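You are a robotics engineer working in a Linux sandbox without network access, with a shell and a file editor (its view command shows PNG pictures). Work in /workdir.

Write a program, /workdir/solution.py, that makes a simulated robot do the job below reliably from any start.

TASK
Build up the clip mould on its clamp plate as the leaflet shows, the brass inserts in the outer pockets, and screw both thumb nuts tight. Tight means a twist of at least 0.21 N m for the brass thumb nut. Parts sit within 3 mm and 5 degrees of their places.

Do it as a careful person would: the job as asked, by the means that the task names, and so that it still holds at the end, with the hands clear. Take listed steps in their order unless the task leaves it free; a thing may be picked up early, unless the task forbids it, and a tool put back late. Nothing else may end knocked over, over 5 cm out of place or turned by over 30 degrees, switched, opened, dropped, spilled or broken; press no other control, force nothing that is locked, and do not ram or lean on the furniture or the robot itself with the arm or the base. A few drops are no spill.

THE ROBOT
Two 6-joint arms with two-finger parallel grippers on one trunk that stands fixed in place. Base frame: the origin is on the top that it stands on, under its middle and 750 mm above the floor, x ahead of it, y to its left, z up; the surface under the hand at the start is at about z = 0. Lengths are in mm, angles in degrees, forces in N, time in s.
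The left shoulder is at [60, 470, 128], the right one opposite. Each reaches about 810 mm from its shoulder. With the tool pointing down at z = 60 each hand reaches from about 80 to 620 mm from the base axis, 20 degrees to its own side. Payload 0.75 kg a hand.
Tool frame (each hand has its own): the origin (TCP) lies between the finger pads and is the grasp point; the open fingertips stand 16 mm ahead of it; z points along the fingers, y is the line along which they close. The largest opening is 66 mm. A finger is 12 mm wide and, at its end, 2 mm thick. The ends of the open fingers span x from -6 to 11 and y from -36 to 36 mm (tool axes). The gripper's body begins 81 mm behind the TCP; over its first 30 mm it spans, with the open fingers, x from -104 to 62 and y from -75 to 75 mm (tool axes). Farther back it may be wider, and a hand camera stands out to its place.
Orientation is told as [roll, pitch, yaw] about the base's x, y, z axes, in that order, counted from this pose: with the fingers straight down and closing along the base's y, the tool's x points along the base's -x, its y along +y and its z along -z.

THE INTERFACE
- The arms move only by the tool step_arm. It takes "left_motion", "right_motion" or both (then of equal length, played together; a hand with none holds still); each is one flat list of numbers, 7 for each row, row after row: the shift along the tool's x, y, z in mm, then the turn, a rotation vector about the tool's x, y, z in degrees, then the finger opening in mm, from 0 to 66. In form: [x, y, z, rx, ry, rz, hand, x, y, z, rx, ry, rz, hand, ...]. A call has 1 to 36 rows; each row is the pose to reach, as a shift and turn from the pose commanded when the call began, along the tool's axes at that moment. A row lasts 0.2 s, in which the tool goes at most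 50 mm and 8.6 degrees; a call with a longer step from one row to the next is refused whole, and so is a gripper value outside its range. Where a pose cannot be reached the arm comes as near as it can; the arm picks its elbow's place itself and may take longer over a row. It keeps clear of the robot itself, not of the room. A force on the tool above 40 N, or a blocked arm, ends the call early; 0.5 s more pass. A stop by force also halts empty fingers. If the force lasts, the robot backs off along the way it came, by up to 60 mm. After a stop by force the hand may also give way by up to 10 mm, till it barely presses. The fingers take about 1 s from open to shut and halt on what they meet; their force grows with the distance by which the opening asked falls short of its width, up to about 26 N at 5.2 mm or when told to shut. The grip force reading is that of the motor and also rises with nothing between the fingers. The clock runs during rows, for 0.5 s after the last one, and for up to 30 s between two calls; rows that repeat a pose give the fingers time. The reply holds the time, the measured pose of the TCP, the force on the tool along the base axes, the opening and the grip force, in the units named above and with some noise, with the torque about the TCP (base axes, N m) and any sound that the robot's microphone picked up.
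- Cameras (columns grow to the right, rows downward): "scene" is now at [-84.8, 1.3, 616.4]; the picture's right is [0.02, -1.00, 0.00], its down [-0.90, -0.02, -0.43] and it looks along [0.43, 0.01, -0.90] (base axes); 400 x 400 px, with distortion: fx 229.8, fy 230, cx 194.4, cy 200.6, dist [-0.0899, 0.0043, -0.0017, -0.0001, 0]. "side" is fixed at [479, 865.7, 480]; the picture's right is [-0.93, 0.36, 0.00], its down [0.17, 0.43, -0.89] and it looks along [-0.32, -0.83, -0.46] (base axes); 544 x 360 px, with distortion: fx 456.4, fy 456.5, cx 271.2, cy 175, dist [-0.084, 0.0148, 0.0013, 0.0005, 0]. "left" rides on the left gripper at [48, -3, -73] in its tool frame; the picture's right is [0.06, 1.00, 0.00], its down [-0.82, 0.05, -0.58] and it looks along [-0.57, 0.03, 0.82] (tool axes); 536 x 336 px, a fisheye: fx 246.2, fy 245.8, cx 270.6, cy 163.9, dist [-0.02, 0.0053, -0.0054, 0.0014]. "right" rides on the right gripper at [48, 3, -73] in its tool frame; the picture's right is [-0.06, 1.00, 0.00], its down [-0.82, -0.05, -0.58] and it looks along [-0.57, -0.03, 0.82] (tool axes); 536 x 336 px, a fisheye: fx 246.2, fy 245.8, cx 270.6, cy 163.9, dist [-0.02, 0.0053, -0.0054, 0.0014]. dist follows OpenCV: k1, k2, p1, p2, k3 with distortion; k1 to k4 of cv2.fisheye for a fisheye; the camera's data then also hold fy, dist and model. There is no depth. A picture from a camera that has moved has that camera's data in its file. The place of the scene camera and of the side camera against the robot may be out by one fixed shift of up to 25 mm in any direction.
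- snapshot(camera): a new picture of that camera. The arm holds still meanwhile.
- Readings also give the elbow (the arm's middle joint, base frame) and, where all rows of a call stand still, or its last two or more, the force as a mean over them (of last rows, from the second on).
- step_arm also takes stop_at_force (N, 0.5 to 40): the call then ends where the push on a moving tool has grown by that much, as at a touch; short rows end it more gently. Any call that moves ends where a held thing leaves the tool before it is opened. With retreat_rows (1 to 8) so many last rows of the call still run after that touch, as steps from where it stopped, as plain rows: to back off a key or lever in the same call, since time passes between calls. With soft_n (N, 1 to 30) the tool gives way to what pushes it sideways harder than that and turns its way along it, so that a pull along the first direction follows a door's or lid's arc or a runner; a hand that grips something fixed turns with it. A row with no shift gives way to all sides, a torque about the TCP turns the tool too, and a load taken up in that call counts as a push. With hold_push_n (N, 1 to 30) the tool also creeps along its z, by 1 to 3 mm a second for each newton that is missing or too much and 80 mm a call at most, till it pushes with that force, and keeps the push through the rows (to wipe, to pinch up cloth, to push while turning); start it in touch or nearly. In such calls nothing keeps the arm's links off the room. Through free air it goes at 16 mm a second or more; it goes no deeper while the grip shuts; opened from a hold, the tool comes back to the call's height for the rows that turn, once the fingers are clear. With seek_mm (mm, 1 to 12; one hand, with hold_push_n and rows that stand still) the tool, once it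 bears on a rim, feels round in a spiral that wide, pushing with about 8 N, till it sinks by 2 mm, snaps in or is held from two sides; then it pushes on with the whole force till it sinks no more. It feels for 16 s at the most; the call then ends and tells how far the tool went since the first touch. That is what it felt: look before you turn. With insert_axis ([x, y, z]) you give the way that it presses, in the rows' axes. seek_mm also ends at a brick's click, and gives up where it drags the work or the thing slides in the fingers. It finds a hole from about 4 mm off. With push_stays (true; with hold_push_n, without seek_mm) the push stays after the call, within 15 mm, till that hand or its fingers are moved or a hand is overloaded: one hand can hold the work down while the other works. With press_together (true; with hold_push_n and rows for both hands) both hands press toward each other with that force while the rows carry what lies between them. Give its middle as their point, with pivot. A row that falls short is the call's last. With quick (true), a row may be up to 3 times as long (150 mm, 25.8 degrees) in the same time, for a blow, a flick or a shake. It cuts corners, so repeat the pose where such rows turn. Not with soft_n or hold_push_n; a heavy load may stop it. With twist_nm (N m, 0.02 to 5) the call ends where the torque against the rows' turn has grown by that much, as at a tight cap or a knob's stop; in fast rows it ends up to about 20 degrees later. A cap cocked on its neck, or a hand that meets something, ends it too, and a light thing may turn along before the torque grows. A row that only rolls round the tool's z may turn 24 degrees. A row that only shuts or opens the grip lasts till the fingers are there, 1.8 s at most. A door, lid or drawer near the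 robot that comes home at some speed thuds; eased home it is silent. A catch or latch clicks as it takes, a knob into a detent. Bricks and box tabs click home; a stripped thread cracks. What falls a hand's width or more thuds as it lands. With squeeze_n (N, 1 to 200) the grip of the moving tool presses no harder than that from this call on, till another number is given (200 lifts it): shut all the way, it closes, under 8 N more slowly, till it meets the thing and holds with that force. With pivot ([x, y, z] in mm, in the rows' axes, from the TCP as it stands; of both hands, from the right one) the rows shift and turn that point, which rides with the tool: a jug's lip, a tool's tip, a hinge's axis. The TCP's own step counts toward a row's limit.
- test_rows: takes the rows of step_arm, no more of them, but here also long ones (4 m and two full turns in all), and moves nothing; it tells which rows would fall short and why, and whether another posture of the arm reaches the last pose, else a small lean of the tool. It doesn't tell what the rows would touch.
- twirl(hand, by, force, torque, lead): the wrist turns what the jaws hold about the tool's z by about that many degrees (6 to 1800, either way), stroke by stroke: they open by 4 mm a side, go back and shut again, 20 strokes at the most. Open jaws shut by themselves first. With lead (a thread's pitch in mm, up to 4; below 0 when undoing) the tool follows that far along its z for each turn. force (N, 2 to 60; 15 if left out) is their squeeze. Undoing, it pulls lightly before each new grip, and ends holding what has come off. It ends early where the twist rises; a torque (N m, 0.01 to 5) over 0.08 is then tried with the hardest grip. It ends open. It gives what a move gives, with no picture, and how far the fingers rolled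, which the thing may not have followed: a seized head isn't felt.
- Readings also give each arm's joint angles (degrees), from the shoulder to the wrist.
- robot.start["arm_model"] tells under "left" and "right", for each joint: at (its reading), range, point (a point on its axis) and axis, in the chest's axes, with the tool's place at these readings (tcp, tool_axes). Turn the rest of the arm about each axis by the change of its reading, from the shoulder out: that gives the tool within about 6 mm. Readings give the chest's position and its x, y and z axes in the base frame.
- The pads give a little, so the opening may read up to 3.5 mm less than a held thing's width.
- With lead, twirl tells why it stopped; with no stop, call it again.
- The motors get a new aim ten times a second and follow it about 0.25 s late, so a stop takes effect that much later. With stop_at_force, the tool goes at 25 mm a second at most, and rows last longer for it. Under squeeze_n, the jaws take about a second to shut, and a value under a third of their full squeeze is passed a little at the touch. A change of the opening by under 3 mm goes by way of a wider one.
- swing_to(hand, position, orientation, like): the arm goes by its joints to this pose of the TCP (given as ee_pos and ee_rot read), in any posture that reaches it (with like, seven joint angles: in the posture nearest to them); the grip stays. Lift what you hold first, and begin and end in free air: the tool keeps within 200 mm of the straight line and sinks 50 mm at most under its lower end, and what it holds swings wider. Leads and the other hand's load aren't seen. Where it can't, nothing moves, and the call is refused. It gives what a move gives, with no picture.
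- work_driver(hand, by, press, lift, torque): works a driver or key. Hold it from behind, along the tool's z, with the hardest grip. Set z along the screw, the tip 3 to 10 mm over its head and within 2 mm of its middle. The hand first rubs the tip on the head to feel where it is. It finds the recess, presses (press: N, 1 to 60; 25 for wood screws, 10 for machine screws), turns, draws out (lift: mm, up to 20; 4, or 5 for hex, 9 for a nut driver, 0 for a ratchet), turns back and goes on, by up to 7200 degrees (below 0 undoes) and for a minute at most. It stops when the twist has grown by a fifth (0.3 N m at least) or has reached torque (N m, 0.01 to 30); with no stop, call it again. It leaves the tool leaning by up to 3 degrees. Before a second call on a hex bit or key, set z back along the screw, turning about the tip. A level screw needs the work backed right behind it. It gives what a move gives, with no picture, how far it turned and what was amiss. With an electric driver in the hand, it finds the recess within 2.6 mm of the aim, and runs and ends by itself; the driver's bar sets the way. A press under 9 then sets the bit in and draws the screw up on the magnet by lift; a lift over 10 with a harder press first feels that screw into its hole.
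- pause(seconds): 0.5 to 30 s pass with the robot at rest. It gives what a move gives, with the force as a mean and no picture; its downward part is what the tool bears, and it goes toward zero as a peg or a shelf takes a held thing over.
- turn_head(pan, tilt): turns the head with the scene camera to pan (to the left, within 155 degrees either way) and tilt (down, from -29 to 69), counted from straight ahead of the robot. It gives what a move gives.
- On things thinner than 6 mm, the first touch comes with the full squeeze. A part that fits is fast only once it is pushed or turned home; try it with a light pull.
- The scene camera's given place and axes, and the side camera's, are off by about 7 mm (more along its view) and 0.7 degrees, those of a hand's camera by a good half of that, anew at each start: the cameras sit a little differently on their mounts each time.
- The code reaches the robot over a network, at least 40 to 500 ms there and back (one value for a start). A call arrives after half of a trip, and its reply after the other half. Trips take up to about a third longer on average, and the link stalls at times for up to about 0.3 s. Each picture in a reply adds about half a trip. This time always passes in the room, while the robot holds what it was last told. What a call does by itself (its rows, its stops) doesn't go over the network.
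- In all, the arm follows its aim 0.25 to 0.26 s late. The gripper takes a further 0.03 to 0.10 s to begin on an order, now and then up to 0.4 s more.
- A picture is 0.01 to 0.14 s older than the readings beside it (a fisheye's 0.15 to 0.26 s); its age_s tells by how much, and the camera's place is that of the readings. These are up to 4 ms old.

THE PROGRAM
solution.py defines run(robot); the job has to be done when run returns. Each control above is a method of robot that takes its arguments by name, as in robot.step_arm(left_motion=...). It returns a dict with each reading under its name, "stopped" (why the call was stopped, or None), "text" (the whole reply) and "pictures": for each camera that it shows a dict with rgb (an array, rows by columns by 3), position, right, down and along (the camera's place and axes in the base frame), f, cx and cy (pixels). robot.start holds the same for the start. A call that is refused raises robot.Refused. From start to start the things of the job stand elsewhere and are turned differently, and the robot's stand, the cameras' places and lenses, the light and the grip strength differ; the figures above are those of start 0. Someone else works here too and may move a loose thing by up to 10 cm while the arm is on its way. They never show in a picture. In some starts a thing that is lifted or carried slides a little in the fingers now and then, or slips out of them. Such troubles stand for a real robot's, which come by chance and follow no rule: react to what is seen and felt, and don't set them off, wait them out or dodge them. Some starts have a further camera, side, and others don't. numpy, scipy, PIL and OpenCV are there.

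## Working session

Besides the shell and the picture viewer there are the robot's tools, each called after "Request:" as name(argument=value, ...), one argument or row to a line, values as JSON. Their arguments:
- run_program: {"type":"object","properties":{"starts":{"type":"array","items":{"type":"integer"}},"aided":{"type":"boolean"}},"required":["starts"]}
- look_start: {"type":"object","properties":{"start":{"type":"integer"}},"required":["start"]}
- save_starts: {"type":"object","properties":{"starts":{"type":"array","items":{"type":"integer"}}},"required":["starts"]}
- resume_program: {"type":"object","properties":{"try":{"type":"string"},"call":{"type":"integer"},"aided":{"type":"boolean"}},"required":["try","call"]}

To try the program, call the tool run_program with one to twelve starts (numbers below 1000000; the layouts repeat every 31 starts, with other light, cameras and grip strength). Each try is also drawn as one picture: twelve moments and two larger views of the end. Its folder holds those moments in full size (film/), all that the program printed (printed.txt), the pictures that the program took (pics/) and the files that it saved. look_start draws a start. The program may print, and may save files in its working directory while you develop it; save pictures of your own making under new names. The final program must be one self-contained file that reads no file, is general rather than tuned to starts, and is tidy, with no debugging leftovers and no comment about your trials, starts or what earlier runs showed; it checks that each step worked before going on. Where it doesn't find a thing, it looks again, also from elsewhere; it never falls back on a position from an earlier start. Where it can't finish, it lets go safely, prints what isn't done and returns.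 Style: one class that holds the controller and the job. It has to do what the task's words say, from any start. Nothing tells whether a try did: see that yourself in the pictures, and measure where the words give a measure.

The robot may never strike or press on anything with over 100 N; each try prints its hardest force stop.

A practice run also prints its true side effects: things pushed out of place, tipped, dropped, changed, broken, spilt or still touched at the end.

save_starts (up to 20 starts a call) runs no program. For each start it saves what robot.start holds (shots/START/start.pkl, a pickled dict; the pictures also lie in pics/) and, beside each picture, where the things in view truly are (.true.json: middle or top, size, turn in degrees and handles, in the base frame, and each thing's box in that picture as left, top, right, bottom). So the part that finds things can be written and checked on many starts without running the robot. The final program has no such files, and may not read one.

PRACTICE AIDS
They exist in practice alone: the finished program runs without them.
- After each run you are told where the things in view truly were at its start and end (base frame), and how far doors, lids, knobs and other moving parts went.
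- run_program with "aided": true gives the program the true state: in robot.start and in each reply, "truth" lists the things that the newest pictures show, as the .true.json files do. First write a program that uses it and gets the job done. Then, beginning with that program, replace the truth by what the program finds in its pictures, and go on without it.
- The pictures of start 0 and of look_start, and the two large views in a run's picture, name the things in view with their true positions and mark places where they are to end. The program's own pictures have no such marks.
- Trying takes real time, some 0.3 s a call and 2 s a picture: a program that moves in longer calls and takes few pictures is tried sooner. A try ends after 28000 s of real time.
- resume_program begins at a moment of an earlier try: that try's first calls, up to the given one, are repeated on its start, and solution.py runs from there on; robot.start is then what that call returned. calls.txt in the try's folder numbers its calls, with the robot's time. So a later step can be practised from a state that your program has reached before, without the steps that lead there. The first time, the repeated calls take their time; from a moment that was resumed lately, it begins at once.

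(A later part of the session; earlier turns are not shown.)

```bash
cd /workdir && cat src/a_head.py src/b_cam.py src/c_fit.py
```

```text
"""Builds up the clip mould on its clamp plate and tightens both thumb nuts.

Lengths are in mm, angles in degrees unless a name says otherwise; poses are 4 x 4 matrices.
The arms are soft and their readings only roughly true, so every grasp and every fit is
steered by the hand cameras: wire models of the parts are fitted to the edges in the pictures.
"""
from functools import lru_cache
from types import SimpleNamespace as Record

import cv2
import numpy as np


# ---------------------------------------------------------------- poses

def pose(position=(0, 0, 0), turn=(0, 0, 0)):
    """Pose from a position and a rotation vector."""
    T = np.eye(4)
    T[:3, :3] = cv2.Rodrigues(np.radians(np.asarray(turn, float)))[0]
    T[:3, 3] = position
    return T


def upright(x, y, z=0.0, yaw=0.0):
    return pose((x, y, z), (0, 0, yaw))


def from_axes(position, axes):
    """Pose from a position and three axes that are only roughly square to each other."""
    T = pose(position)
    u, _, vt = np.linalg.svd(np.array(axes, float).T)
    T[:3, :3] = u @ vt
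    return T


def inverse(T):
    out = np.eye(4)
    out[:3, :3] = T[:3, :3].T
    out[:3, 3] = -T[:3, :3].T @ T[:3, 3]
    return out


def twist(T):
    """Position and rotation vector of a pose, as six numbers."""
    R = T[:3, :3]
    axis = np.array([R[2, 1] - R[1, 2], R[0, 2] - R[2, 0], R[1, 0] - R[0, 1]]) / 2
    angle = np.degrees(np.arctan2(np.linalg.norm(axis), (np.trace(R) - 1) / 2))
    return np.concatenate([T[:3, 3], unit(axis) * angle])


def lifted(T, by):
    return pose((0, 0, by)) @ T


def moved(T, points):
    return np.asarray(points, float) @ T[:3, :3].T + T[:3, 3]


def apart(A, B):
    """The level distance between two poses."""
    return np.linalg.norm(A[:2, 3] - B[:2, 3])


def yaw_of(T):
    return np.degrees(np.arctan2(T[1, 0], T[0, 0]))


def tilt_of(T):
    return np.degrees(np.arccos(np.clip(abs(T[2, 2]), 0, 1)))


def wrap(angle, period=360.0):
    return (angle + period / 2) % period - period / 2


def unit(v):
    return v / (np.linalg.norm(v, axis=-1, keepdims=True) + 1e-12)


DOWN = pose(turn=(0, 180, 0))


# ---------------------------------------------------------------- cameras

def make_view(picture):
    """A picture with its lens, its reported pose and its colour channels."""
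    T = from_axes(picture["position"], [picture["right"], picture["down"], picture["along"]])
    rgb = np.asarray(picture["rgb"], np.float32)
    view = Record(T=T, rgb=rgb, f=np.array([picture["f"], picture.get("fy", picture["f"])], float),
                  c=np.array([picture["cx"], picture["cy"]], float),
                  k=np.r_[np.asarray(picture.get("dist", []), float), np.zeros(5)],
                  fisheye=picture.get("model") == "fisheye", clear=np.ones(rgb.shape[:2], np.uint8))
    if view.fisheye:
        rows, cols = np.indices(rgb.shape[:2])
        view.clear[np.hypot(cols - view.c[0], rows - view.c[1]) > 0.475 * rgb.shape[1]] = 0
    balance(view)
    return view


def balance(view, where=None):
    """Sets the channels (light, red-green, yellow-blue) so that the mat is a neutral 100."""
    pixels = view.rgb[(view.clear if where is None else where) > 0][::7]
    light = pixels.mean(1)
    grey = pixels[(np.ptp(pixels, axis=1) < 0.3 * light) & (light > 55) & (light < 200)]
    mat = np.median(grey if len(grey) > 100 else pixels, axis=0)
    r, g, b = cv2.split(view.rgb * (100 / np.maximum(mat, 20)).astype(np.float32))
    view.chan = cv2.merge([(r + g + b) / 3, r - g, (r + g) / 2 - b])


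def project(view, points):
    """Pixels of points that are given in the camera's frame."""
    x, y, z = points[..., 0], points[..., 1], points[..., 2]
    k = view.k
    if view.fisheye:
        r = np.hypot(x, y) + 1e-9
        t = np.arctan2(r, z)
        s = np.minimum(t * t, 2.0)
        g = t * (1 + s * (k[0] + s * (k[1] + s * (k[2] + s * k[3])))) / r
        return np.stack([x * g, y * g], -1) * view.f + view.c
    z = np.maximum(z, 1e-3)
    x, y = x / z, y / z
    s = np.minimum(x * x + y * y, 3.0)
    g = 1 + s * (k[0] + s * (k[1] + s * k[4]))
    return np.stack([x * g + 2 * k[2] * x * y + k[3] * (s + 2 * x * x),
                     y * g + k[2] * (s + 2 * y * y) + 2 * k[3] * x * y], -1) * view.f + view.c


def rays(view, pixels):
    """Unit directions, in the camera's frame, of pixels."""
    pixels = np.asarray(pixels, float)
    ideal = (pixels - view.c) / view.f
    for _ in range(12):
        if view.fisheye:
            t = np.linalg.norm(ideal, axis=-1, keepdims=True) + 1e-9
            ray = np.concatenate([ideal / t * np.sin(t), np.cos(t)], -1)
        else:
            ray = np.concatenate([ideal, np.ones_like(ideal[..., :1])], -1)
        ideal = ideal + (pixels - project(view, ray)) / view.f
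    return unit(ray)


def on_level(view, camera, pixels, z):
    """Where the rays through pixels meet the level z."""
    ray = rays(view, pixels) @ camera[:3, :3].T
    return camera[:3, 3] + ray * ((z - camera[2, 3]) / np.minimum(ray[..., 2], -1e-3))[..., None]


def lookup(image, pixels):
    return cv2.remap(image, pixels[..., 0].astype(np.float32), pixels[..., 1].astype(np.float32),
                     cv2.INTER_LINEAR, borderMode=cv2.BORDER_REPLICATE)


def in_sight(view, pixels, margin=3):
    rows, cols = view.clear.shape
    u, v = pixels[..., 0], pixels[..., 1]
    inside = (u > margin) & (u < cols - 1 - margin) & (v > margin) & (v < rows - 1 - margin)
    return inside & (view.clear[np.clip(v + 0.5, 0, rows - 1).astype(int),
                                np.clip(u + 0.5, 0, cols - 1).astype(int)] > 0)


# ---------------------------------------------------------------- wire models
# A model is a list of items. An edge point is a row of: place (3), direction along the edge (3),
# direction across it to the side that is expected darker (3), whether that is known, and weight.

def line(a, b, dark=None, weight=1.0, step=2.5):
    a, b = np.asarray(a, float), np.asarray(b, float)
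    length = np.linalg.norm(b - a)
    count = max(2, int(length / step))
    rows = np.zeros((count, 11))
    rows[:, :3] = a + (b - a) * np.linspace(1.2 / length, 1 - 1.2 / length, count)[:, None]
    rows[:, 3:6] = (b - a) / length
    rows[:, 6:10] = 0 if dark is None else (*dark, 1)
    rows[:, 10] = weight
    return [Record(edge=rows)]


def circle(x, y, z, radius, dark=0, weight=1.0):
    """dark: +1 where the outside is darker, -1 where the inside is, 0 where unknown."""
    a = np.linspace(0, 2 * np.pi, int(np.clip(radius * 4, 12, 56)), endpoint=False)
    out = np.c_[np.cos(a), np.sin(a), 0 * a]
    return [Record(edge=np.c_[out * radius + (x, y, z), -out[:, 1], out[:, 0], 0 * a, out * dark,
                              np.full_like(a, abs(dark)), np.full_like(a, weight)])]


def frame(x, y, z, length, width, dark=0, weight=1.0, step=2.5):
    corners = np.array([(1, 1), (-1, 1), (-1, -1), (1, -1), (1, 1)]) * (length / 2, width / 2) + (x, y)
    outs = [(0, 1, 0), (-1, 0, 0), (0, -1, 0), (1, 0, 0)]
    return [item for a, b, out in zip(corners, corners[1:], outs)
            for item in line((*a, z), (*b, z), np.multiply(out, dark) if dark else None, weight, step)]


def block(length, width, low, high, dark=0, foot=0.5, step=2.5):
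    """A box on the z axis; foot weighs its lower edges against those of its top."""
    items = solid((-length / 2, -width / 2, low), (length / 2, width / 2, high))
    items += frame(0, 0, high, length, width, dark, 1.0, step)
    if foot:
        items += frame(0, 0, low, length, width, 0, foot, step)
        for x in (-length / 2, length / 2):
            for y in (-width / 2, width / 2):
                items += line((x, y, low), (x, y, high), None, foot, step)
    return items


def solid(low, high):
    """A box whose edges are not looked for."""
    return [Record(box=np.array([low, high], float))]


def post(x, y, radius, low, high, dark=0, top=1.0, side=0.5, foot=0.0, bore=0.0):
    """An upright cylinder, with the weights of its top rim, its flanks and its lower rim; one sees through its bore."""
    items = [Record(post=(x, y, radius, low, high, side, bore))]
    if top:
        items += circle(x, y, high, radius, dark, top)
    if foot:
        items += circle(x, y, low, radius, 0, foot)
    return items


def model(items, rest=pose()):
    """Packs items for fitting; rest is their pose in the model's frame."""
    edges = [item.edge for item in items if hasattr(item, "edge")]
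    posts = [item.post for item in items if hasattr(item, "post")]
    boxes = [item.box for item in items if hasattr(item, "box")]
    corners = np.vstack(boxes + [[(x - r, y - r, low), (x + r, y + r, high)] for x, y, r, low, high, *_ in posts]
                        or edges)[:, :3]
    return Record(edges=np.vstack(edges), group=np.repeat(np.arange(len(edges)), [len(e) for e in edges]),
                  boxes=boxes, posts=posts, low=corners.min(0), high=corners.max(0), rest=rest)


def gap(shape, T, points, enough=30.0):
    """How far the nearest of some points is from a shape at T; below zero inside it."""
    points = moved(inverse(T @ shape.rest), points)
    points = points[((points > shape.low - enough) & (points < shape.high + enough)).all(1)]
    if not len(points):
        return enough
    outside = [np.maximum(low - points, points - high) for low, high in shape.boxes]
    outside += [np.c_[np.hypot(*(points[:, :2] - (x, y)).T) - r, np.maximum(low - points[:, 2], points[:, 2] - high)]
                for x, y, r, low, high, *_ in shape.posts]
    return min(enough, *((np.linalg.norm(np.maximum(d, 0), axis=1) + np.minimum(d.max(1), 0)).min() for d in outside))


def hidden(shape, points, eye, grow=-0.2):
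    """Which points (in the shape's frame) the shape hides from the eye."""
    ray = eye - points
    ray[np.abs(ray) < 1e-9] = 1e-9
    out = np.zeros(len(points), bool)
    for low, high in shape.boxes:
        a, b = (low - grow - points) / ray, (high + grow - points) / ray
        out |= np.maximum(np.minimum(a, b).max(1), 0) < np.minimum(np.maximum(a, b).min(1), 1)
    square = (ray[:, :2] ** 2).sum(1)
    for x, y, radius, low, high, _, bore in shape.posts:
        off = points[:, :2] - (x, y)
        mid = -(off * ray[:, :2]).sum(1) / square
        half = np.sqrt(np.maximum(mid ** 2 - ((off ** 2).sum(1) - (radius + grow) ** 2) / square, 0))
        a, b = (low - grow - points[:, 2]) / ray[:, 2], (high + grow - points[:, 2]) / ray[:, 2]
        ends = (np.maximum(np.maximum(mid - half, np.minimum(a, b)), 0),
                np.minimum(np.minimum(mid + half, np.maximum(a, b)), 1))
        meets = ends[0] < ends[1]
        if bore:
            meets &= np.maximum(*(np.linalg.norm(off + t[:, None] * ray[:, :2], axis=1) for t in ends)) > bore - grow
        out |= meets
    return out


def behind(shape, T, point, eye, grow=2.0):
    """Whether a shape at T covers a point as seen from the eye."""
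    back = inverse(T @ shape.rest)
    return hidden(shape, moved(back, [point]), moved(back, eye), grow)[0]


def outline(view, shape, T, others=()):
    """The edge points of a shape at T (camera frame) that can be seen; others are (shape, pose) in the way."""
    T = T @ shape.rest
    eye = inverse(T)[:3, 3]
    rows, groups = [shape.edges], [shape.group]
    for x, y, radius, low, high, weight, _ in shape.posts:
        off = eye[:2] - (x, y)
        if weight and np.hypot(*off) > 1.5 * radius and high - low > 3:
            for side in (-1, 1):
                a = np.arctan2(off[1], off[0]) + side * np.arccos(radius / np.hypot(*off))
                foot = (x + radius * np.cos(a), y + radius * np.sin(a))
                rows.append(line((*foot, low), (*foot, high), None, weight)[0].edge)
                groups.append(np.full(len(rows[-1]), 1000 + len(rows)))
    rows, groups = np.vstack(rows), np.concatenate(groups)
    points = moved(T, rows[:, :3])
    pixels = project(view, points)
    keep = in_sight(view, pixels) & (points[:, 2] > 5)
    keep[keep] = ~hidden(shape, rows[keep, :3], eye)
    for other, place in others:
        back = inverse(place @ other.rest)
        keep[keep] = ~hidden(other, moved(back, points[keep]), back[:3, 3], 1.0)
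    rows, groups, points, pixels = rows[keep], groups[keep], points[keep], pixels[keep]
    along = project(view, points + 0.1 * rows[:, 3:6] @ T[:3, :3].T) - pixels
    size = np.linalg.norm(along, axis=1) * 10 * np.linalg.norm(points, axis=1) / view.f[0]
    along = unit(along)
    normal = np.c_[-along[:, 1], along[:, 0]]
    across = project(view, points + 0.1 * rows[:, 6:9] @ T[:3, :3].T) - pixels
    normal[(across * normal).sum(1) < 0] *= -1
    weight = rows[:, 10] * np.clip(size * 1.5, 0, 1)
    if 0 < len(rows) < 1500:
        near = [np.abs(way @ pixels.T - (way * pixels).sum(1, keepdims=True)) < limit for way, limit in ((normal, 2.2), (along, 3))]
        crowded = near[0] & near[1] & (groups[:, None] != groups[None]) & (rows[:, 10][None] >= rows[:, 10][:, None])
        weight[crowded.any(1)] *= 0.3
    return Record(points=moved(shape.rest, rows[:, :3]), pixels=pixels, normal=normal, signed=rows[:, 9] > 0, weight=weight)


def edge_strength(view, seen, offsets):
    """How much of a fitting edge lies at each offset along the normal of each edge point."""
    along = np.c_[-seen.normal[:, 1], seen.normal[:, 0]]
    pad = np.r_[offsets[0] + np.arange(-4, 0) / 2, offsets, offsets[-1] + np.arange(1, 5) / 2]
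    grid = seen.pixels[:, None] + pad[None, :, None] * seen.normal[:, None]
    profile = sum(lookup(view.chan, grid + s * along[:, None]) for s in (-1, 0, 1)) / 3
    taps = np.arange(-4, 5) / 2
    taps = taps * np.exp(-taps ** 2 / 1.1)
    taps /= (taps * np.arange(-4, 5) / 2).sum()
    slope = sum(t * profile[:, i:i + len(offsets)] for i, t in enumerate(taps))
    light = np.where(seen.signed[:, None], np.minimum(slope[..., 0], 0), slope[..., 0])
    strength = np.sqrt(light ** 2 + 0.6 * (slope[..., 1:] ** 2).sum(2))
    return strength * in_sight(view, grid[:, 4:-4], 1)


def edge_candidates(view, seen, reach):
    """Offsets and merits of the four best edges near each edge point."""
    offsets = np.arange(-reach, reach + 0.1, 0.5)
    s = edge_strength(view, seen, offsets)
    left, mid, right = s[:, :-2], s[:, 1:-1], s[:, 2:]
    peak = (mid > left) & (mid >= right) & (mid > 2.5) & (left > 0) & (right > 0)
    where = offsets[1:-1] + 0.25 * (left - right) / np.minimum(left - 2 * mid + right, -1e-6)
    merit = peak * np.minimum(mid / 8, 1) * (mid / (s.max(1, keepdims=True) + 1e-6)) ** 0.5
    best = np.argsort(-merit, axis=1)[:, :4]
    return np.take_along_axis(where, best, 1), np.take_along_axis(merit, best, 1)


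def pixel_jacobian(view, seen, T):
    """How each edge point moves along its normal with the six numbers of a small move of the shape."""
    base = project(view, moved(T, seen.points))
    columns = []
    for step in np.eye(6) * 0.01:
        shifted = project(view, moved(T @ pose(step[:3], step[3:]), seen.points))
        columns.append(((shifted - base) * seen.normal).sum(1) / 0.01)
    return np.array(columns).T


def fit(view, shape, start, prior, doubt, others=(), reaches=(5, 3, 2)):
    """Fits a shape's pose in the camera's frame to the edges in a view.

    doubt is the covariance of the prior pose. The result has the pose, its covariance, the share
    of the visible outline that was found, and how far it strays from the prior.
    """
    stiffness = np.linalg.inv(doubt)
    T, result = start, Record(T=prior, cov=doubt, share=0.0, count=0.0, rms=1.0, stray=0.0)
    for reach in reaches:
        seen = outline(view, shape, T, others)
        if len(seen.points) < 8:
            return result
        where, merit = edge_candidates(view, seen, reach)
        J, off, step = pixel_jacobian(view, seen, T), twist(inverse(prior) @ T), np.zeros(6)
        for scale in np.geomspace(max(0.6 * reach, 1.0), max(0.2 * reach, 0.7), 6):
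            miss = where - (J @ step)[:, None]
            vote = merit / (1 + (miss / scale) ** 2) ** 2
            pick = vote.argmax(1)[:, None]
            miss, vote = np.take_along_axis(miss, pick, 1)[:, 0], np.take_along_axis(vote, pick, 1)[:, 0]
            w = 0.5 * vote * seen.weight / scale ** 2
            H = J.T @ (J * w[:, None]) + stiffness
            step = step + np.linalg.solve(H, J.T @ (w * miss) - stiffness @ (off + step))
        T = T @ pose(step[:3], step[3:])
        good = seen.weight * (np.abs(miss) < 1.0) * (vote > 0.08)
        result = Record(T=T, cov=np.linalg.inv(H), share=good.sum() / seen.weight.sum(), count=good.sum(),
                        rms=np.sqrt((good * miss ** 2).sum() / max(good.sum(), 1e-6)),
                        stray=np.sqrt((off + step) @ stiffness @ (off + step)))
    return result


def search(view, shape, start, span, turns, others=(), keep=3):
    """The poses near start, within span (x, y, z of the shape) and at these turns, that suit the edges best."""
    if not hasattr(view, "slopes"):
        smooth = cv2.GaussianBlur(view.chan, (0, 0), 1.3) * np.float32([1, 0.8, 0.8])
        view.slopes = [cv2.Sobel(smooth, cv2.CV_32F, *d, scale=1 / 8) for d in ((1, 0), (0, 1))]
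    found = []
    for turn in turns:
        T = start @ pose(turn=turn)
        seen = outline(view, shape, T, others)
        if len(seen.points) < 8:
            continue
        some = slice(None, None, 1 + len(seen.points) // 160)
        points, pixels = moved(T, seen.points[some]), seen.pixels[some]
        normal, weight = seen.normal[some].astype(np.float32), seen.weight[some]
        shift = np.array([project(view, points + axis) - pixels for axis in start[:3, :3].T])
        pace = 1.7 / np.maximum(np.sqrt((shift ** 2).sum(2).mean(1)), 0.05)
        pace *= max(np.prod(2 * span / pace + 2) / 9000, 1) ** 0.5
        axes = [np.linspace(-s, s, 2 * int(s / p + 0.5) + 1) if s > p / 2 else [0.0] for s, p in zip(span, pace)]
        grid = np.stack(np.meshgrid(*axes), -1).reshape(-1, 3)
        score = np.zeros(len(grid))
        for first in range(0, len(grid), 1000):
            at = pixels + np.tensordot(grid[first:first + 1000], shift, 1)
            slope = sum(lookup(s, at) * normal[:, i, None] for i, s in enumerate(view.slopes))
            light = np.where(seen.signed[some], np.minimum(slope[..., 0], 0), slope[..., 0])
            strength = np.sqrt(light ** 2 + slope[..., 1] ** 2 + slope[..., 2] ** 2)
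            merit = np.where(in_sight(view, at, 1), strength / (strength + 4), 0.25)
            score[first:first + 1000] = merit @ weight / weight.sum()
        for _ in range(keep):
            best = score.argmax()
            if score[best] > 0:
                found.append((score[best], start @ pose(grid[best], turn)))
            score[np.abs((grid - grid[best]) / pace).max(1) < 2.5] = 0
    return [T for _, T in sorted(found, key=lambda item: -item[0])[:keep]]


def locate(view, shape, prior, doubt, others=()):
    """Searches as far about the prior pose as its covariance asks for, and gives the best fit."""
    doubt = np.diag(np.square(doubt)) if np.ndim(doubt) == 1 else doubt
    spread = np.sqrt(np.diag(doubt))
    tips = [(-1.2 * s, 0, 1.2 * s) if s > 1.8 else (0,) for s in spread[3:5]]
    yaws = np.arange(-int(spread[5] / 2), int(spread[5] / 2) + 1) * 4.0
    turns = [(a, b, yaw) for a in tips[0] for b in tips[1] for yaw in yaws]
    starts = search(view, shape, prior, 2.5 * spread[:3] + 1, turns, others, 2 + len(turns) // 5)
    fits = [fit(view, shape, T, prior, doubt, others) for T in [prior] + starts]
    return max(fits, key=lambda result: result.share - 0.2 * result.rms - 0.003 * result.stray ** 2)
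```

```bash
cd /workdir && cat src/d_hand.py src/e_kin.py src/f_parts.py
```

```text
# ---------------------------------------------------------------- the gripper, in the tool's frame

PAD_X, TIP_Z = 3.6, 15.5     # middle of a finger tip, and how far it stands ahead of the TCP
FINGER_HULLS = (
    [(9, -0.3, 15.5), (-1.5, -0.3, 15.5), (10.5, 2, 12.5), (19, 22, -32), (21, 5, -44), (-27, 6.5, -53), (-27, 24, -53)],
    [(28.5, 5, -47), (28.5, 25, -47), (24, 25, -38), (24, 5, -38), (22, 32, -75), (22, 4, -75), (-27, 6.5, -53),
     (-27, 7, -70)])
HAND_BOXES = (((-35, -75, -111), (35, 75, -81)), ((35, -15, -95), (62, 15, -65)),
              ((-104, -25, -150), (-50, 25, -100)), ((-40, -40, -220), (40, 40, -111)))


def finger_model(opening):
    items = []
    for side in (-1, 1):
        def point(x, y, z):
            return x, side * (y + opening / 2), z
        items += line(point(8.2, 0, 15.05), point(-1.1, -0.06, 14.95), (0, side, -1), step=1.2)
        items += line(point(-1.42, 0.09, 12.3), point(-23.53, 6.34, -45.85), (-1, side, 0))
        items += line(point(10.02, 1.14, 12.35), point(15.41, 13.91, -15.6), (-1, -side, 0), step=1.5)
    return model(items)


def finger_points(opening, count):
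    """Points all over each convex piece of the fingers."""
    share = np.linspace(0, 1, count)[:, None, None]
    for side in (-1, 1):
        for hull in FINGER_HULLS:
            corners = (np.array(hull) + (0, opening / 2, 0)) * (1, side, 1)
            a, b = np.triu_indices(len(corners), 1)
            yield (corners[a] * share + corners[b] * (1 - share)).reshape(-1, 3)


@lru_cache(maxsize=None)
def hand_points(opening):
    points = list(finger_points(opening, 9))
    for low, high in HAND_BOXES:
        axes = [np.linspace(a, b, int((b - a) / 12) + 2) for a, b in zip(low, high)]
        grid = np.stack(np.meshgrid(*axes), -1).reshape(-1, 3)
        points.append(grid[((grid == low) | (grid == high)).any(1)])
    return np.vstack(points)


def mask_fingers(view, mount, opening):
    """Takes the fingers out of a view; mount is the camera's pose in the tool's frame."""
    cover = np.zeros_like(view.clear)
    for points in finger_points(opening, 5):
        pixels = project(view, moved(inverse(mount), points))
        cv2.fillConvexPoly(cover, cv2.convexHull(np.round(pixels).astype(np.int32)), 1)
    view.clear[cv2.dilate(cover, np.ones((3, 3), np.uint8)) > 0] = 0
    balance(view)

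# ---------------------------------------------------------------- arm kinematics

JOINTS = [0, 1, 3, 4, 5, 6]
SHORTEST_REACH, EASY_REACH, LONGEST_REACH = 172.0, 588.0, 596.0        # from shoulder to wrist


def arm_chain(description, chest):
    home = from_axes(np.add(description["tcp"], chest), description["tool_axes"])
    pick = {key: np.array(description[key], float)[JOINTS] for key in ("at", "range", "point", "axis")}
    return Record(at=pick["at"], limits=pick["range"], points=pick["point"] + chest, axes=unit(pick["axis"]), home=home)


def forward(chain, q):
    """The tool's pose at joint angles q, and how it moves (base axes, mm and degrees) per degree of each."""
    T, axes, points = np.eye(4), [], []
    for point, axis, angle in zip(chain.points, chain.axes, q - chain.at):
        axes.append(T[:3, :3] @ axis)
        points.append(moved(T, point))
        turn = pose(turn=axis * angle)
        turn[:3, 3] = point - turn[:3, :3] @ point
        T = T @ turn
    T = T @ chain.home
    return T, np.c_[np.radians(np.cross(axes, T[:3, 3] - np.array(points))), axes].T


def solve(kinematics, goal, q):
    """Joint angles near q that put the tool at goal, and how far they fall short."""
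    q, scale = np.array(q, float), np.array([1, 1, 1, 4, 4, 4])
    for _ in range(40):
        T, J = kinematics(q)
        miss = np.r_[goal[:3, 3] - T[:3, 3], twist(goal @ inverse(T))[3:]] * scale
        if np.abs(miss).max() < 0.005:
            break
        J = J * scale[:, None]
        step = np.linalg.solve(J.T @ J + 0.01 * np.eye(6), J.T @ miss)
        q += step * min(1, 20 / np.abs(step).max())
    return q, np.linalg.norm(miss)


def reach_of(chain, T):
    return np.linalg.norm(moved(T @ inverse(chain.home), chain.points[4]) - chain.points[1])


def leaned(chain, T, reach=EASY_REACH):
    """The tool's pose T, leaned outward about the finger tips as far as it takes to bring the wrist within reach."""
    tips = moved(T, (0, 0, TIP_Z))
    axis = unit(np.cross(tips - chain.points[1], (0, 0, 1)))
    for _ in range(8):
        beyond = reach_of(chain, T) - reach
        if beyond < 0.2:
            break
        T = pose(tips, axis * min(beyond / 3.5, 8)) @ pose(-tips) @ T
    return T


# What is unknown about an arm, with its spread: the joints' zeros, their sag, the arm's foot, the
# camera's mount, and a rest that changes from place to place.
ZEROS, SAG, FOOT, MOUNT, REST = slice(0, 6), slice(6, 9), slice(9, 15), slice(15, 21), slice(21, 27)
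ARM_SPREAD = np.array([2, 1, 1, 2.5, 2.5, 2.5] + [0.6, 0.6, 0.6] + [1, 1, 1.5, 0.2, 0.2, 0.01]
                      + [0.6, 0.6, 0.8, 0.3, 0.3, 0.3] + [0.6, 0.6, 0.8, 0.2, 0.2, 0.15])
MOULD, PART = slice(54, 57), slice(57, 60)       # x, y and yaw of the mould and of the part that is looked at


def true_tool(chain, errors, q):
    """Like forward, for an arm with these errors."""
    lean, stretch = np.sin(np.radians([q[1], q[1] + q[2]])) - (0.4, 0.9)
    a, b, c = errors[SAG]
    T, J = forward(chain, q + errors[ZEROS] + (0, a * lean + b * stretch, c * stretch, 0, 0, 0))
    foot = pose(chain.points[0])
    T = foot @ pose(*errors[FOOT].reshape(2, 3)) @ inverse(foot) @ T
    return pose(T[:3, 3]) @ pose(*errors[REST].reshape(2, 3)) @ pose(-T[:3, 3]) @ T, J


# ---------------------------------------------------------------- the kit
# Each part has its origin in the middle of its underside, with x along the mould's length.

PLATE_TOP, PILLAR_TOP, STUD_TOP, STUD_X = 16.0, 87.5, 112.3, 66.0
THREAD_START, NUT_SEAT, PITCH = 104.5, 95.0, 1.5
BOTH = (-1, 1)

# Colours against the mat: red-green and yellow-blue per light, and the least and the most light.
MAT, WOOD, WHITE, BRIGHT = (0, 0, 55, 128), (0.3, 0.5, 80, 190), (0.03, 0.05, 150, 400), (0.04, 0.04, 122, 400)
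GLARE = (0.04, 0.02, 55, 115)       # black steel that mirrors the light


def clamp_plate_items():
    items = block(214.5, 91, 1.6, PLATE_TOP, foot=0.3, step=4)
    for a in BOTH:
        items += post(a * STUD_X, 0, 5.8, PLATE_TOP, PILLAR_TOP, top=0, foot=0.3)
        items += post(a * STUD_X, 0, 4.67, PILLAR_TOP, STUD_TOP)
        items += post(a * 29, a * 19, 3.85, PLATE_TOP, 32, top=0.5, side=0.3, foot=0.3)
        for b in BOTH:
            items += post(a * 96, b * 34, 5.15, PLATE_TOP, 18.7, -1, side=0, foot=0.5)
            items += post(a * STUD_X, b * 19, 3.05, PLATE_TOP, 22, top=0.3, side=0.3, foot=0.3)
    return items


def spacer_items():
    return (block(25.8, 55.6, 0, 34, foot=0.7) + circle(0, 0, 34, 6.3, -1)
            + circle(0, 19, 34, 3.3, -1) + circle(0, -19, 34, 3.3, -1))


def ejector_items():
    items = block(100, 56, 0, 9.5)
    for a in BOTH:
        items += circle(a * 29, a * 19, 9.5, 4.3, -1) + post(0, a * 20, 3, 9.5, 51.5, foot=0.3)
        items += post(a * 17, 0, 2, 9.5, 58, foot=0.3) + post(a * 41, 0, 2, 9.5, 58, foot=0.3)
    return items


def core_items():
    items = block(160, 56, 0, 18, 1, foot=0.3, step=3)
    for a in BOTH:
        items += circle(a * STUD_X, 0, 18, 6.15, -1) + circle(0, a * 20, 18, 3.6, -1)
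        items += frame(a * 17, 0, 18, 21, 35) + frame(a * 41, 0, 18, 21, 35)
    return items


def cover_items():
    return block(160, 56, 0, 22, 1, foot=0.3, step=3) + [
        item for x in (-STUD_X, 0, STUD_X) for item in circle(x, 0, 22, 6.15, -1)]


def insert_items():
    return block(20, 34, 0, 16, foot=0.7, step=1.5) + circle(0, 0, 16, 2.9, -1)


def tube_items(radius, bore, low, high):
    return post(0, 0, radius, low, high, side=1, foot=0.5) + circle(0, 0, high, bore, -1)


def ring_items(radius, bore, low, high, dark):
    return (post(0, 0, radius, low, high, side=1, foot=0.5, bore=bore) + circle(0, 0, high, bore, dark)
            + circle(0, 0, low, bore))


def bush_items():
    return (post(0, 0, 11.92, 10.5, 23, top=0, side=1, foot=0.7) + circle(0, 0, 24.5, 10.83)
            + circle(0, 0, 24.5, 2.3, -1) + post(0, 0, 5.8, 0, 10.5, top=0, side=1, foot=0.7))


def stand_items():
    items = block(152, 44, 0, 4, foot=0, step=3) + block(28, 28, 4, 18, foot=0) + circle(0, 0, 18, 6, -1)
    return items + [item for a in BOTH for item in solid((a * 52 - 8.5, -17.5, 4), (a * 52 + 8.5, 17.5, 13))]


def leaflet_items():
    """The leaflet's board, before it is leaned back."""
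    items = line((0, -210, 0), (0, 210, 0), (0, 0, -1), step=6) + solid((0.5, -210, 0), (150, 210, 297))
    return items + [item for a in BOTH for item in line((0, a * 210, 0), (0, a * 210, 110), (0, a, 0), step=3)]


def corner_items():
    """A leaflet that stands far to the right, of which the left corner of its foot shows."""
    return (line((0, 0, 0), (0, -130, 0), (0, 0, -1), step=3) + line((0, 0, 0), (130, 0, 0), (0, 1, 0), step=3)
            + [item for z in range(0, 260, 40) for item in solid((0.47 * z + 1, -420, z), (190, -1, z + 40))])


def body_items(feet, neck, column):
    """The post of the robot's head and the columns of its arms, with these radii."""
    items = post(0, 0, 54, 0, 48) + [item for z in range(40, 560, 40) for item in post(-0.138 * z, 0, neck, z, z + 40)]
    return items + [item for x, y in feet for item in post(x, y, 104, 0, 14) + post(x, y, column, 0, 185)]


def shifted(items, offset):
    out = []
    for item in items:
        if hasattr(item, "edge"):
            out.append(Record(edge=item.edge + np.r_[offset, np.zeros(8)]))
        elif hasattr(item, "box"):
            out.append(Record(box=item.box + offset))
        else:
            out.append(Record(post=np.add(item.post, (*offset[:2], 0, offset[2], offset[2], 0, 0))))
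    return out


def kind(name, items, size, colour, round_=False, tips=0.0, catches=(), seats=(), weight=0.0, rest=pose()):
    """tips: height of the finger tips on the part; catches: heights at which it can catch on its way down."""
    part = Record(name=name, items=items, shape=model(items), size=np.array(size, float), colour=colour, round=round_,
                  tips=tips, catches=catches, seats=list(seats), weight=weight, tumbles=[])
    part.stances = [stance_of(part, rest, size, 0 if round_ else 180)]
    return part


def stance_of(part, rest, size, period, ground=MAT, colour=None):
    """A way in which a part can rest, some quarter turns from upright; after period it looks the same again."""
    return Record(kind=part, rest=rest, shape=model(part.items, rest), size=np.array(size, float), period=period,
                  ground=ground, colour=colour or part.colour, quarters=round(1 - rest[2, 2]))


LEAFLET = kind("leaflet", leaflet_items(), (200, 420, 265), WHITE, rest=pose(turn=(0, 25, 0)))
FAR_LEAFLET = kind("leaflet", corner_items(), (100, 100, 265), WHITE)
CLAMP_PLATE = kind("clamp plate", clamp_plate_items(), (214.5, 91, STUD_TOP), (0, -0.03, 70, 170))
STAND = kind("stand", stand_items(), (152, 44, 18), WOOD)
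SPACER = kind("spacer", spacer_items(), (26, 56, 34), (-0.28, -0.72, 55, 130), False,
              18, (STUD_TOP, PILLAR_TOP, 22), [(a * STUD_X, 0, 16) for a in BOTH], 0.1)
EJECTOR = kind("ejector plate", ejector_items(), (100, 56, 58), (1.34, 0.8, 45, 110), False,
               3, (32,), [(0, 0, 16)], 0.15)
SPRING = kind("spring", tube_items(7, 4.05, 0, 23.2), (14, 14, 23), (0.23, 0.85, 80, 190), True,
              12, (67.5,), [(0, a * 20, 25.5) for a in BOTH])
CORE = kind("core plate", core_items(), (160, 56, 18), BRIGHT, False,
            4, (STUD_TOP, PILLAR_TOP, 74, 67.5), [(0, 0, 50)], 0.35)
BRASS_INSERT = kind("brass insert", insert_items(), (20, 34, 16), (0.25, 0.59, 70, 200), False,
                    10, (74, 68), [(a * 41, 0, 60) for a in BOTH])
BLACK_INSERT = kind("black insert", insert_items(), (20, 34, 16), (0.02, 0, 35, 125), False,
                    10, (74, 68), [(a * 17, 0, 60) for a in BOTH])
COVER = kind("cover plate", cover_items(), (160, 56, 22), BRIGHT, False,
             7, (STUD_TOP, PILLAR_TOP, 76), [(0, 0, 68)], 0.45)
BUSH = kind("sprue bush", bush_items(), (24, 24, 24.5), (0.53, 0.58, 65, 150), True, 14, (90,), [(0, 0, 78.5)])
RING = kind("locating ring", ring_items(24.2, 12.4, 0.4, 9.75, -1), (48, 48, 10), BRIGHT, True, 2.5, (104,), [(0, 0, 90)])
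WASHER = kind("washer", ring_items(12.83, 5.7, 0, 5, 0), (26, 26, 5), (0.08, 0.08, 20, 62), True,
              1, (STUD_TOP,), [(a * STUD_X, 0, 90) for a in BOTH])
NUT = kind("thumb nut", tube_items(14.87, 5.45, 5.2, 17) + post(0, 0, 10, 0, 5.2, top=0, foot=0.5), (30, 30, 17), (0.38, 0.91, 65, 170), True,
           7, (STUD_TOP,), [(a * STUD_X, 0, THREAD_START) for a in BOTH])
WASHER.stances.append(stance_of(WASHER, pose((0, 0, 13)), (26, 26, 18), 0, WOOD))
BUSH.stances.append(stance_of(BUSH, pose((-12.25, 0, 12), (0, 90, 0)), (24.5, 24, 24), 360))
SPRING.stances.append(stance_of(SPRING, pose((-11.5, 0, 7), (0, 90, 0)), (23, 14, 14), 180))
WASHER.tumbles += [stance_of(WASHER, way.rest, way.size, 0, way.ground, GLARE) for way in WASHER.stances]
BUSH.tumbles.append(stance_of(BUSH, pose((0, 0, 24.5), (0, 180, 0)), BUSH.size, 0))
NUT.tumbles.append(stance_of(NUT, pose((-11, 0, 15), (0, 90, 0)), (17, 30, 30), 360))
for fallen in (SPACER, BRASS_INSERT, BLACK_INSERT):
    fallen.tumbles += [stance_of(fallen, pose((-fallen.size[2] / 2, 0, fallen.size[0] / 2), (0, 90, 0)), fallen.size[[2, 1, 0]], 180),
                       stance_of(fallen, pose((0, fallen.size[2] / 2, fallen.size[1] / 2), (90, 0, 0)), fallen.size[[0, 2, 1]], 180)]
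ORDER = [SPACER, EJECTOR, SPRING, CORE, BRASS_INSERT, BLACK_INSERT, COVER, BUSH, RING, WASHER, NUT]


def turns_of(period):
    """The turns that leave a thing looking the same."""
    return range(0, 360, period or 30)


def grips(stance):
    """Ways to take hold of a part in a stance, the plain ones first: the tool's pose in the part's frame."""
    part = stance.kind
    middle = moved(stance.rest, (0, 0, part.tips + 4))
    for lean in (0, 12, -12, 25, -25, 45, -45):
        for yaw in range(0, stance.period or 90, 90):
            for shift in (0, -4) if part is EJECTOR else (0,):
                T = pose(middle, (0, 0, yaw)) @ DOWN @ pose((shift, 0, 0), (0, lean, 0)) @ pose((-PAD_X, 0, 4 - TIP_Z))
                lowest = moved(T, FINGER_HULLS[0][:2])[:, 2].min()
                T = inverse(stance.rest) @ lifted(T, max(1 - lowest, 0))
                width = part.size[np.abs(T[:3, 1]).argmax()]
                if width < 60 and abs(T[2, 1]) < 0.5:
                    yield Record(T=T, width=width, opening=min(width + 16, 66), lean=abs(lean))


def landing(part, T):
    """The most upright stance in which a part can be set down from a grip, and the part's pose in it."""
    options = [(stance, stance.rest @ upright(0, 0, 0, turn)) for stance in part.stances + part.tumbles for turn in (0, 180)]
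    return next(((stance, rest) for stance, rest in options if (rest @ T)[2, 2] < -0.6), options[0])
```

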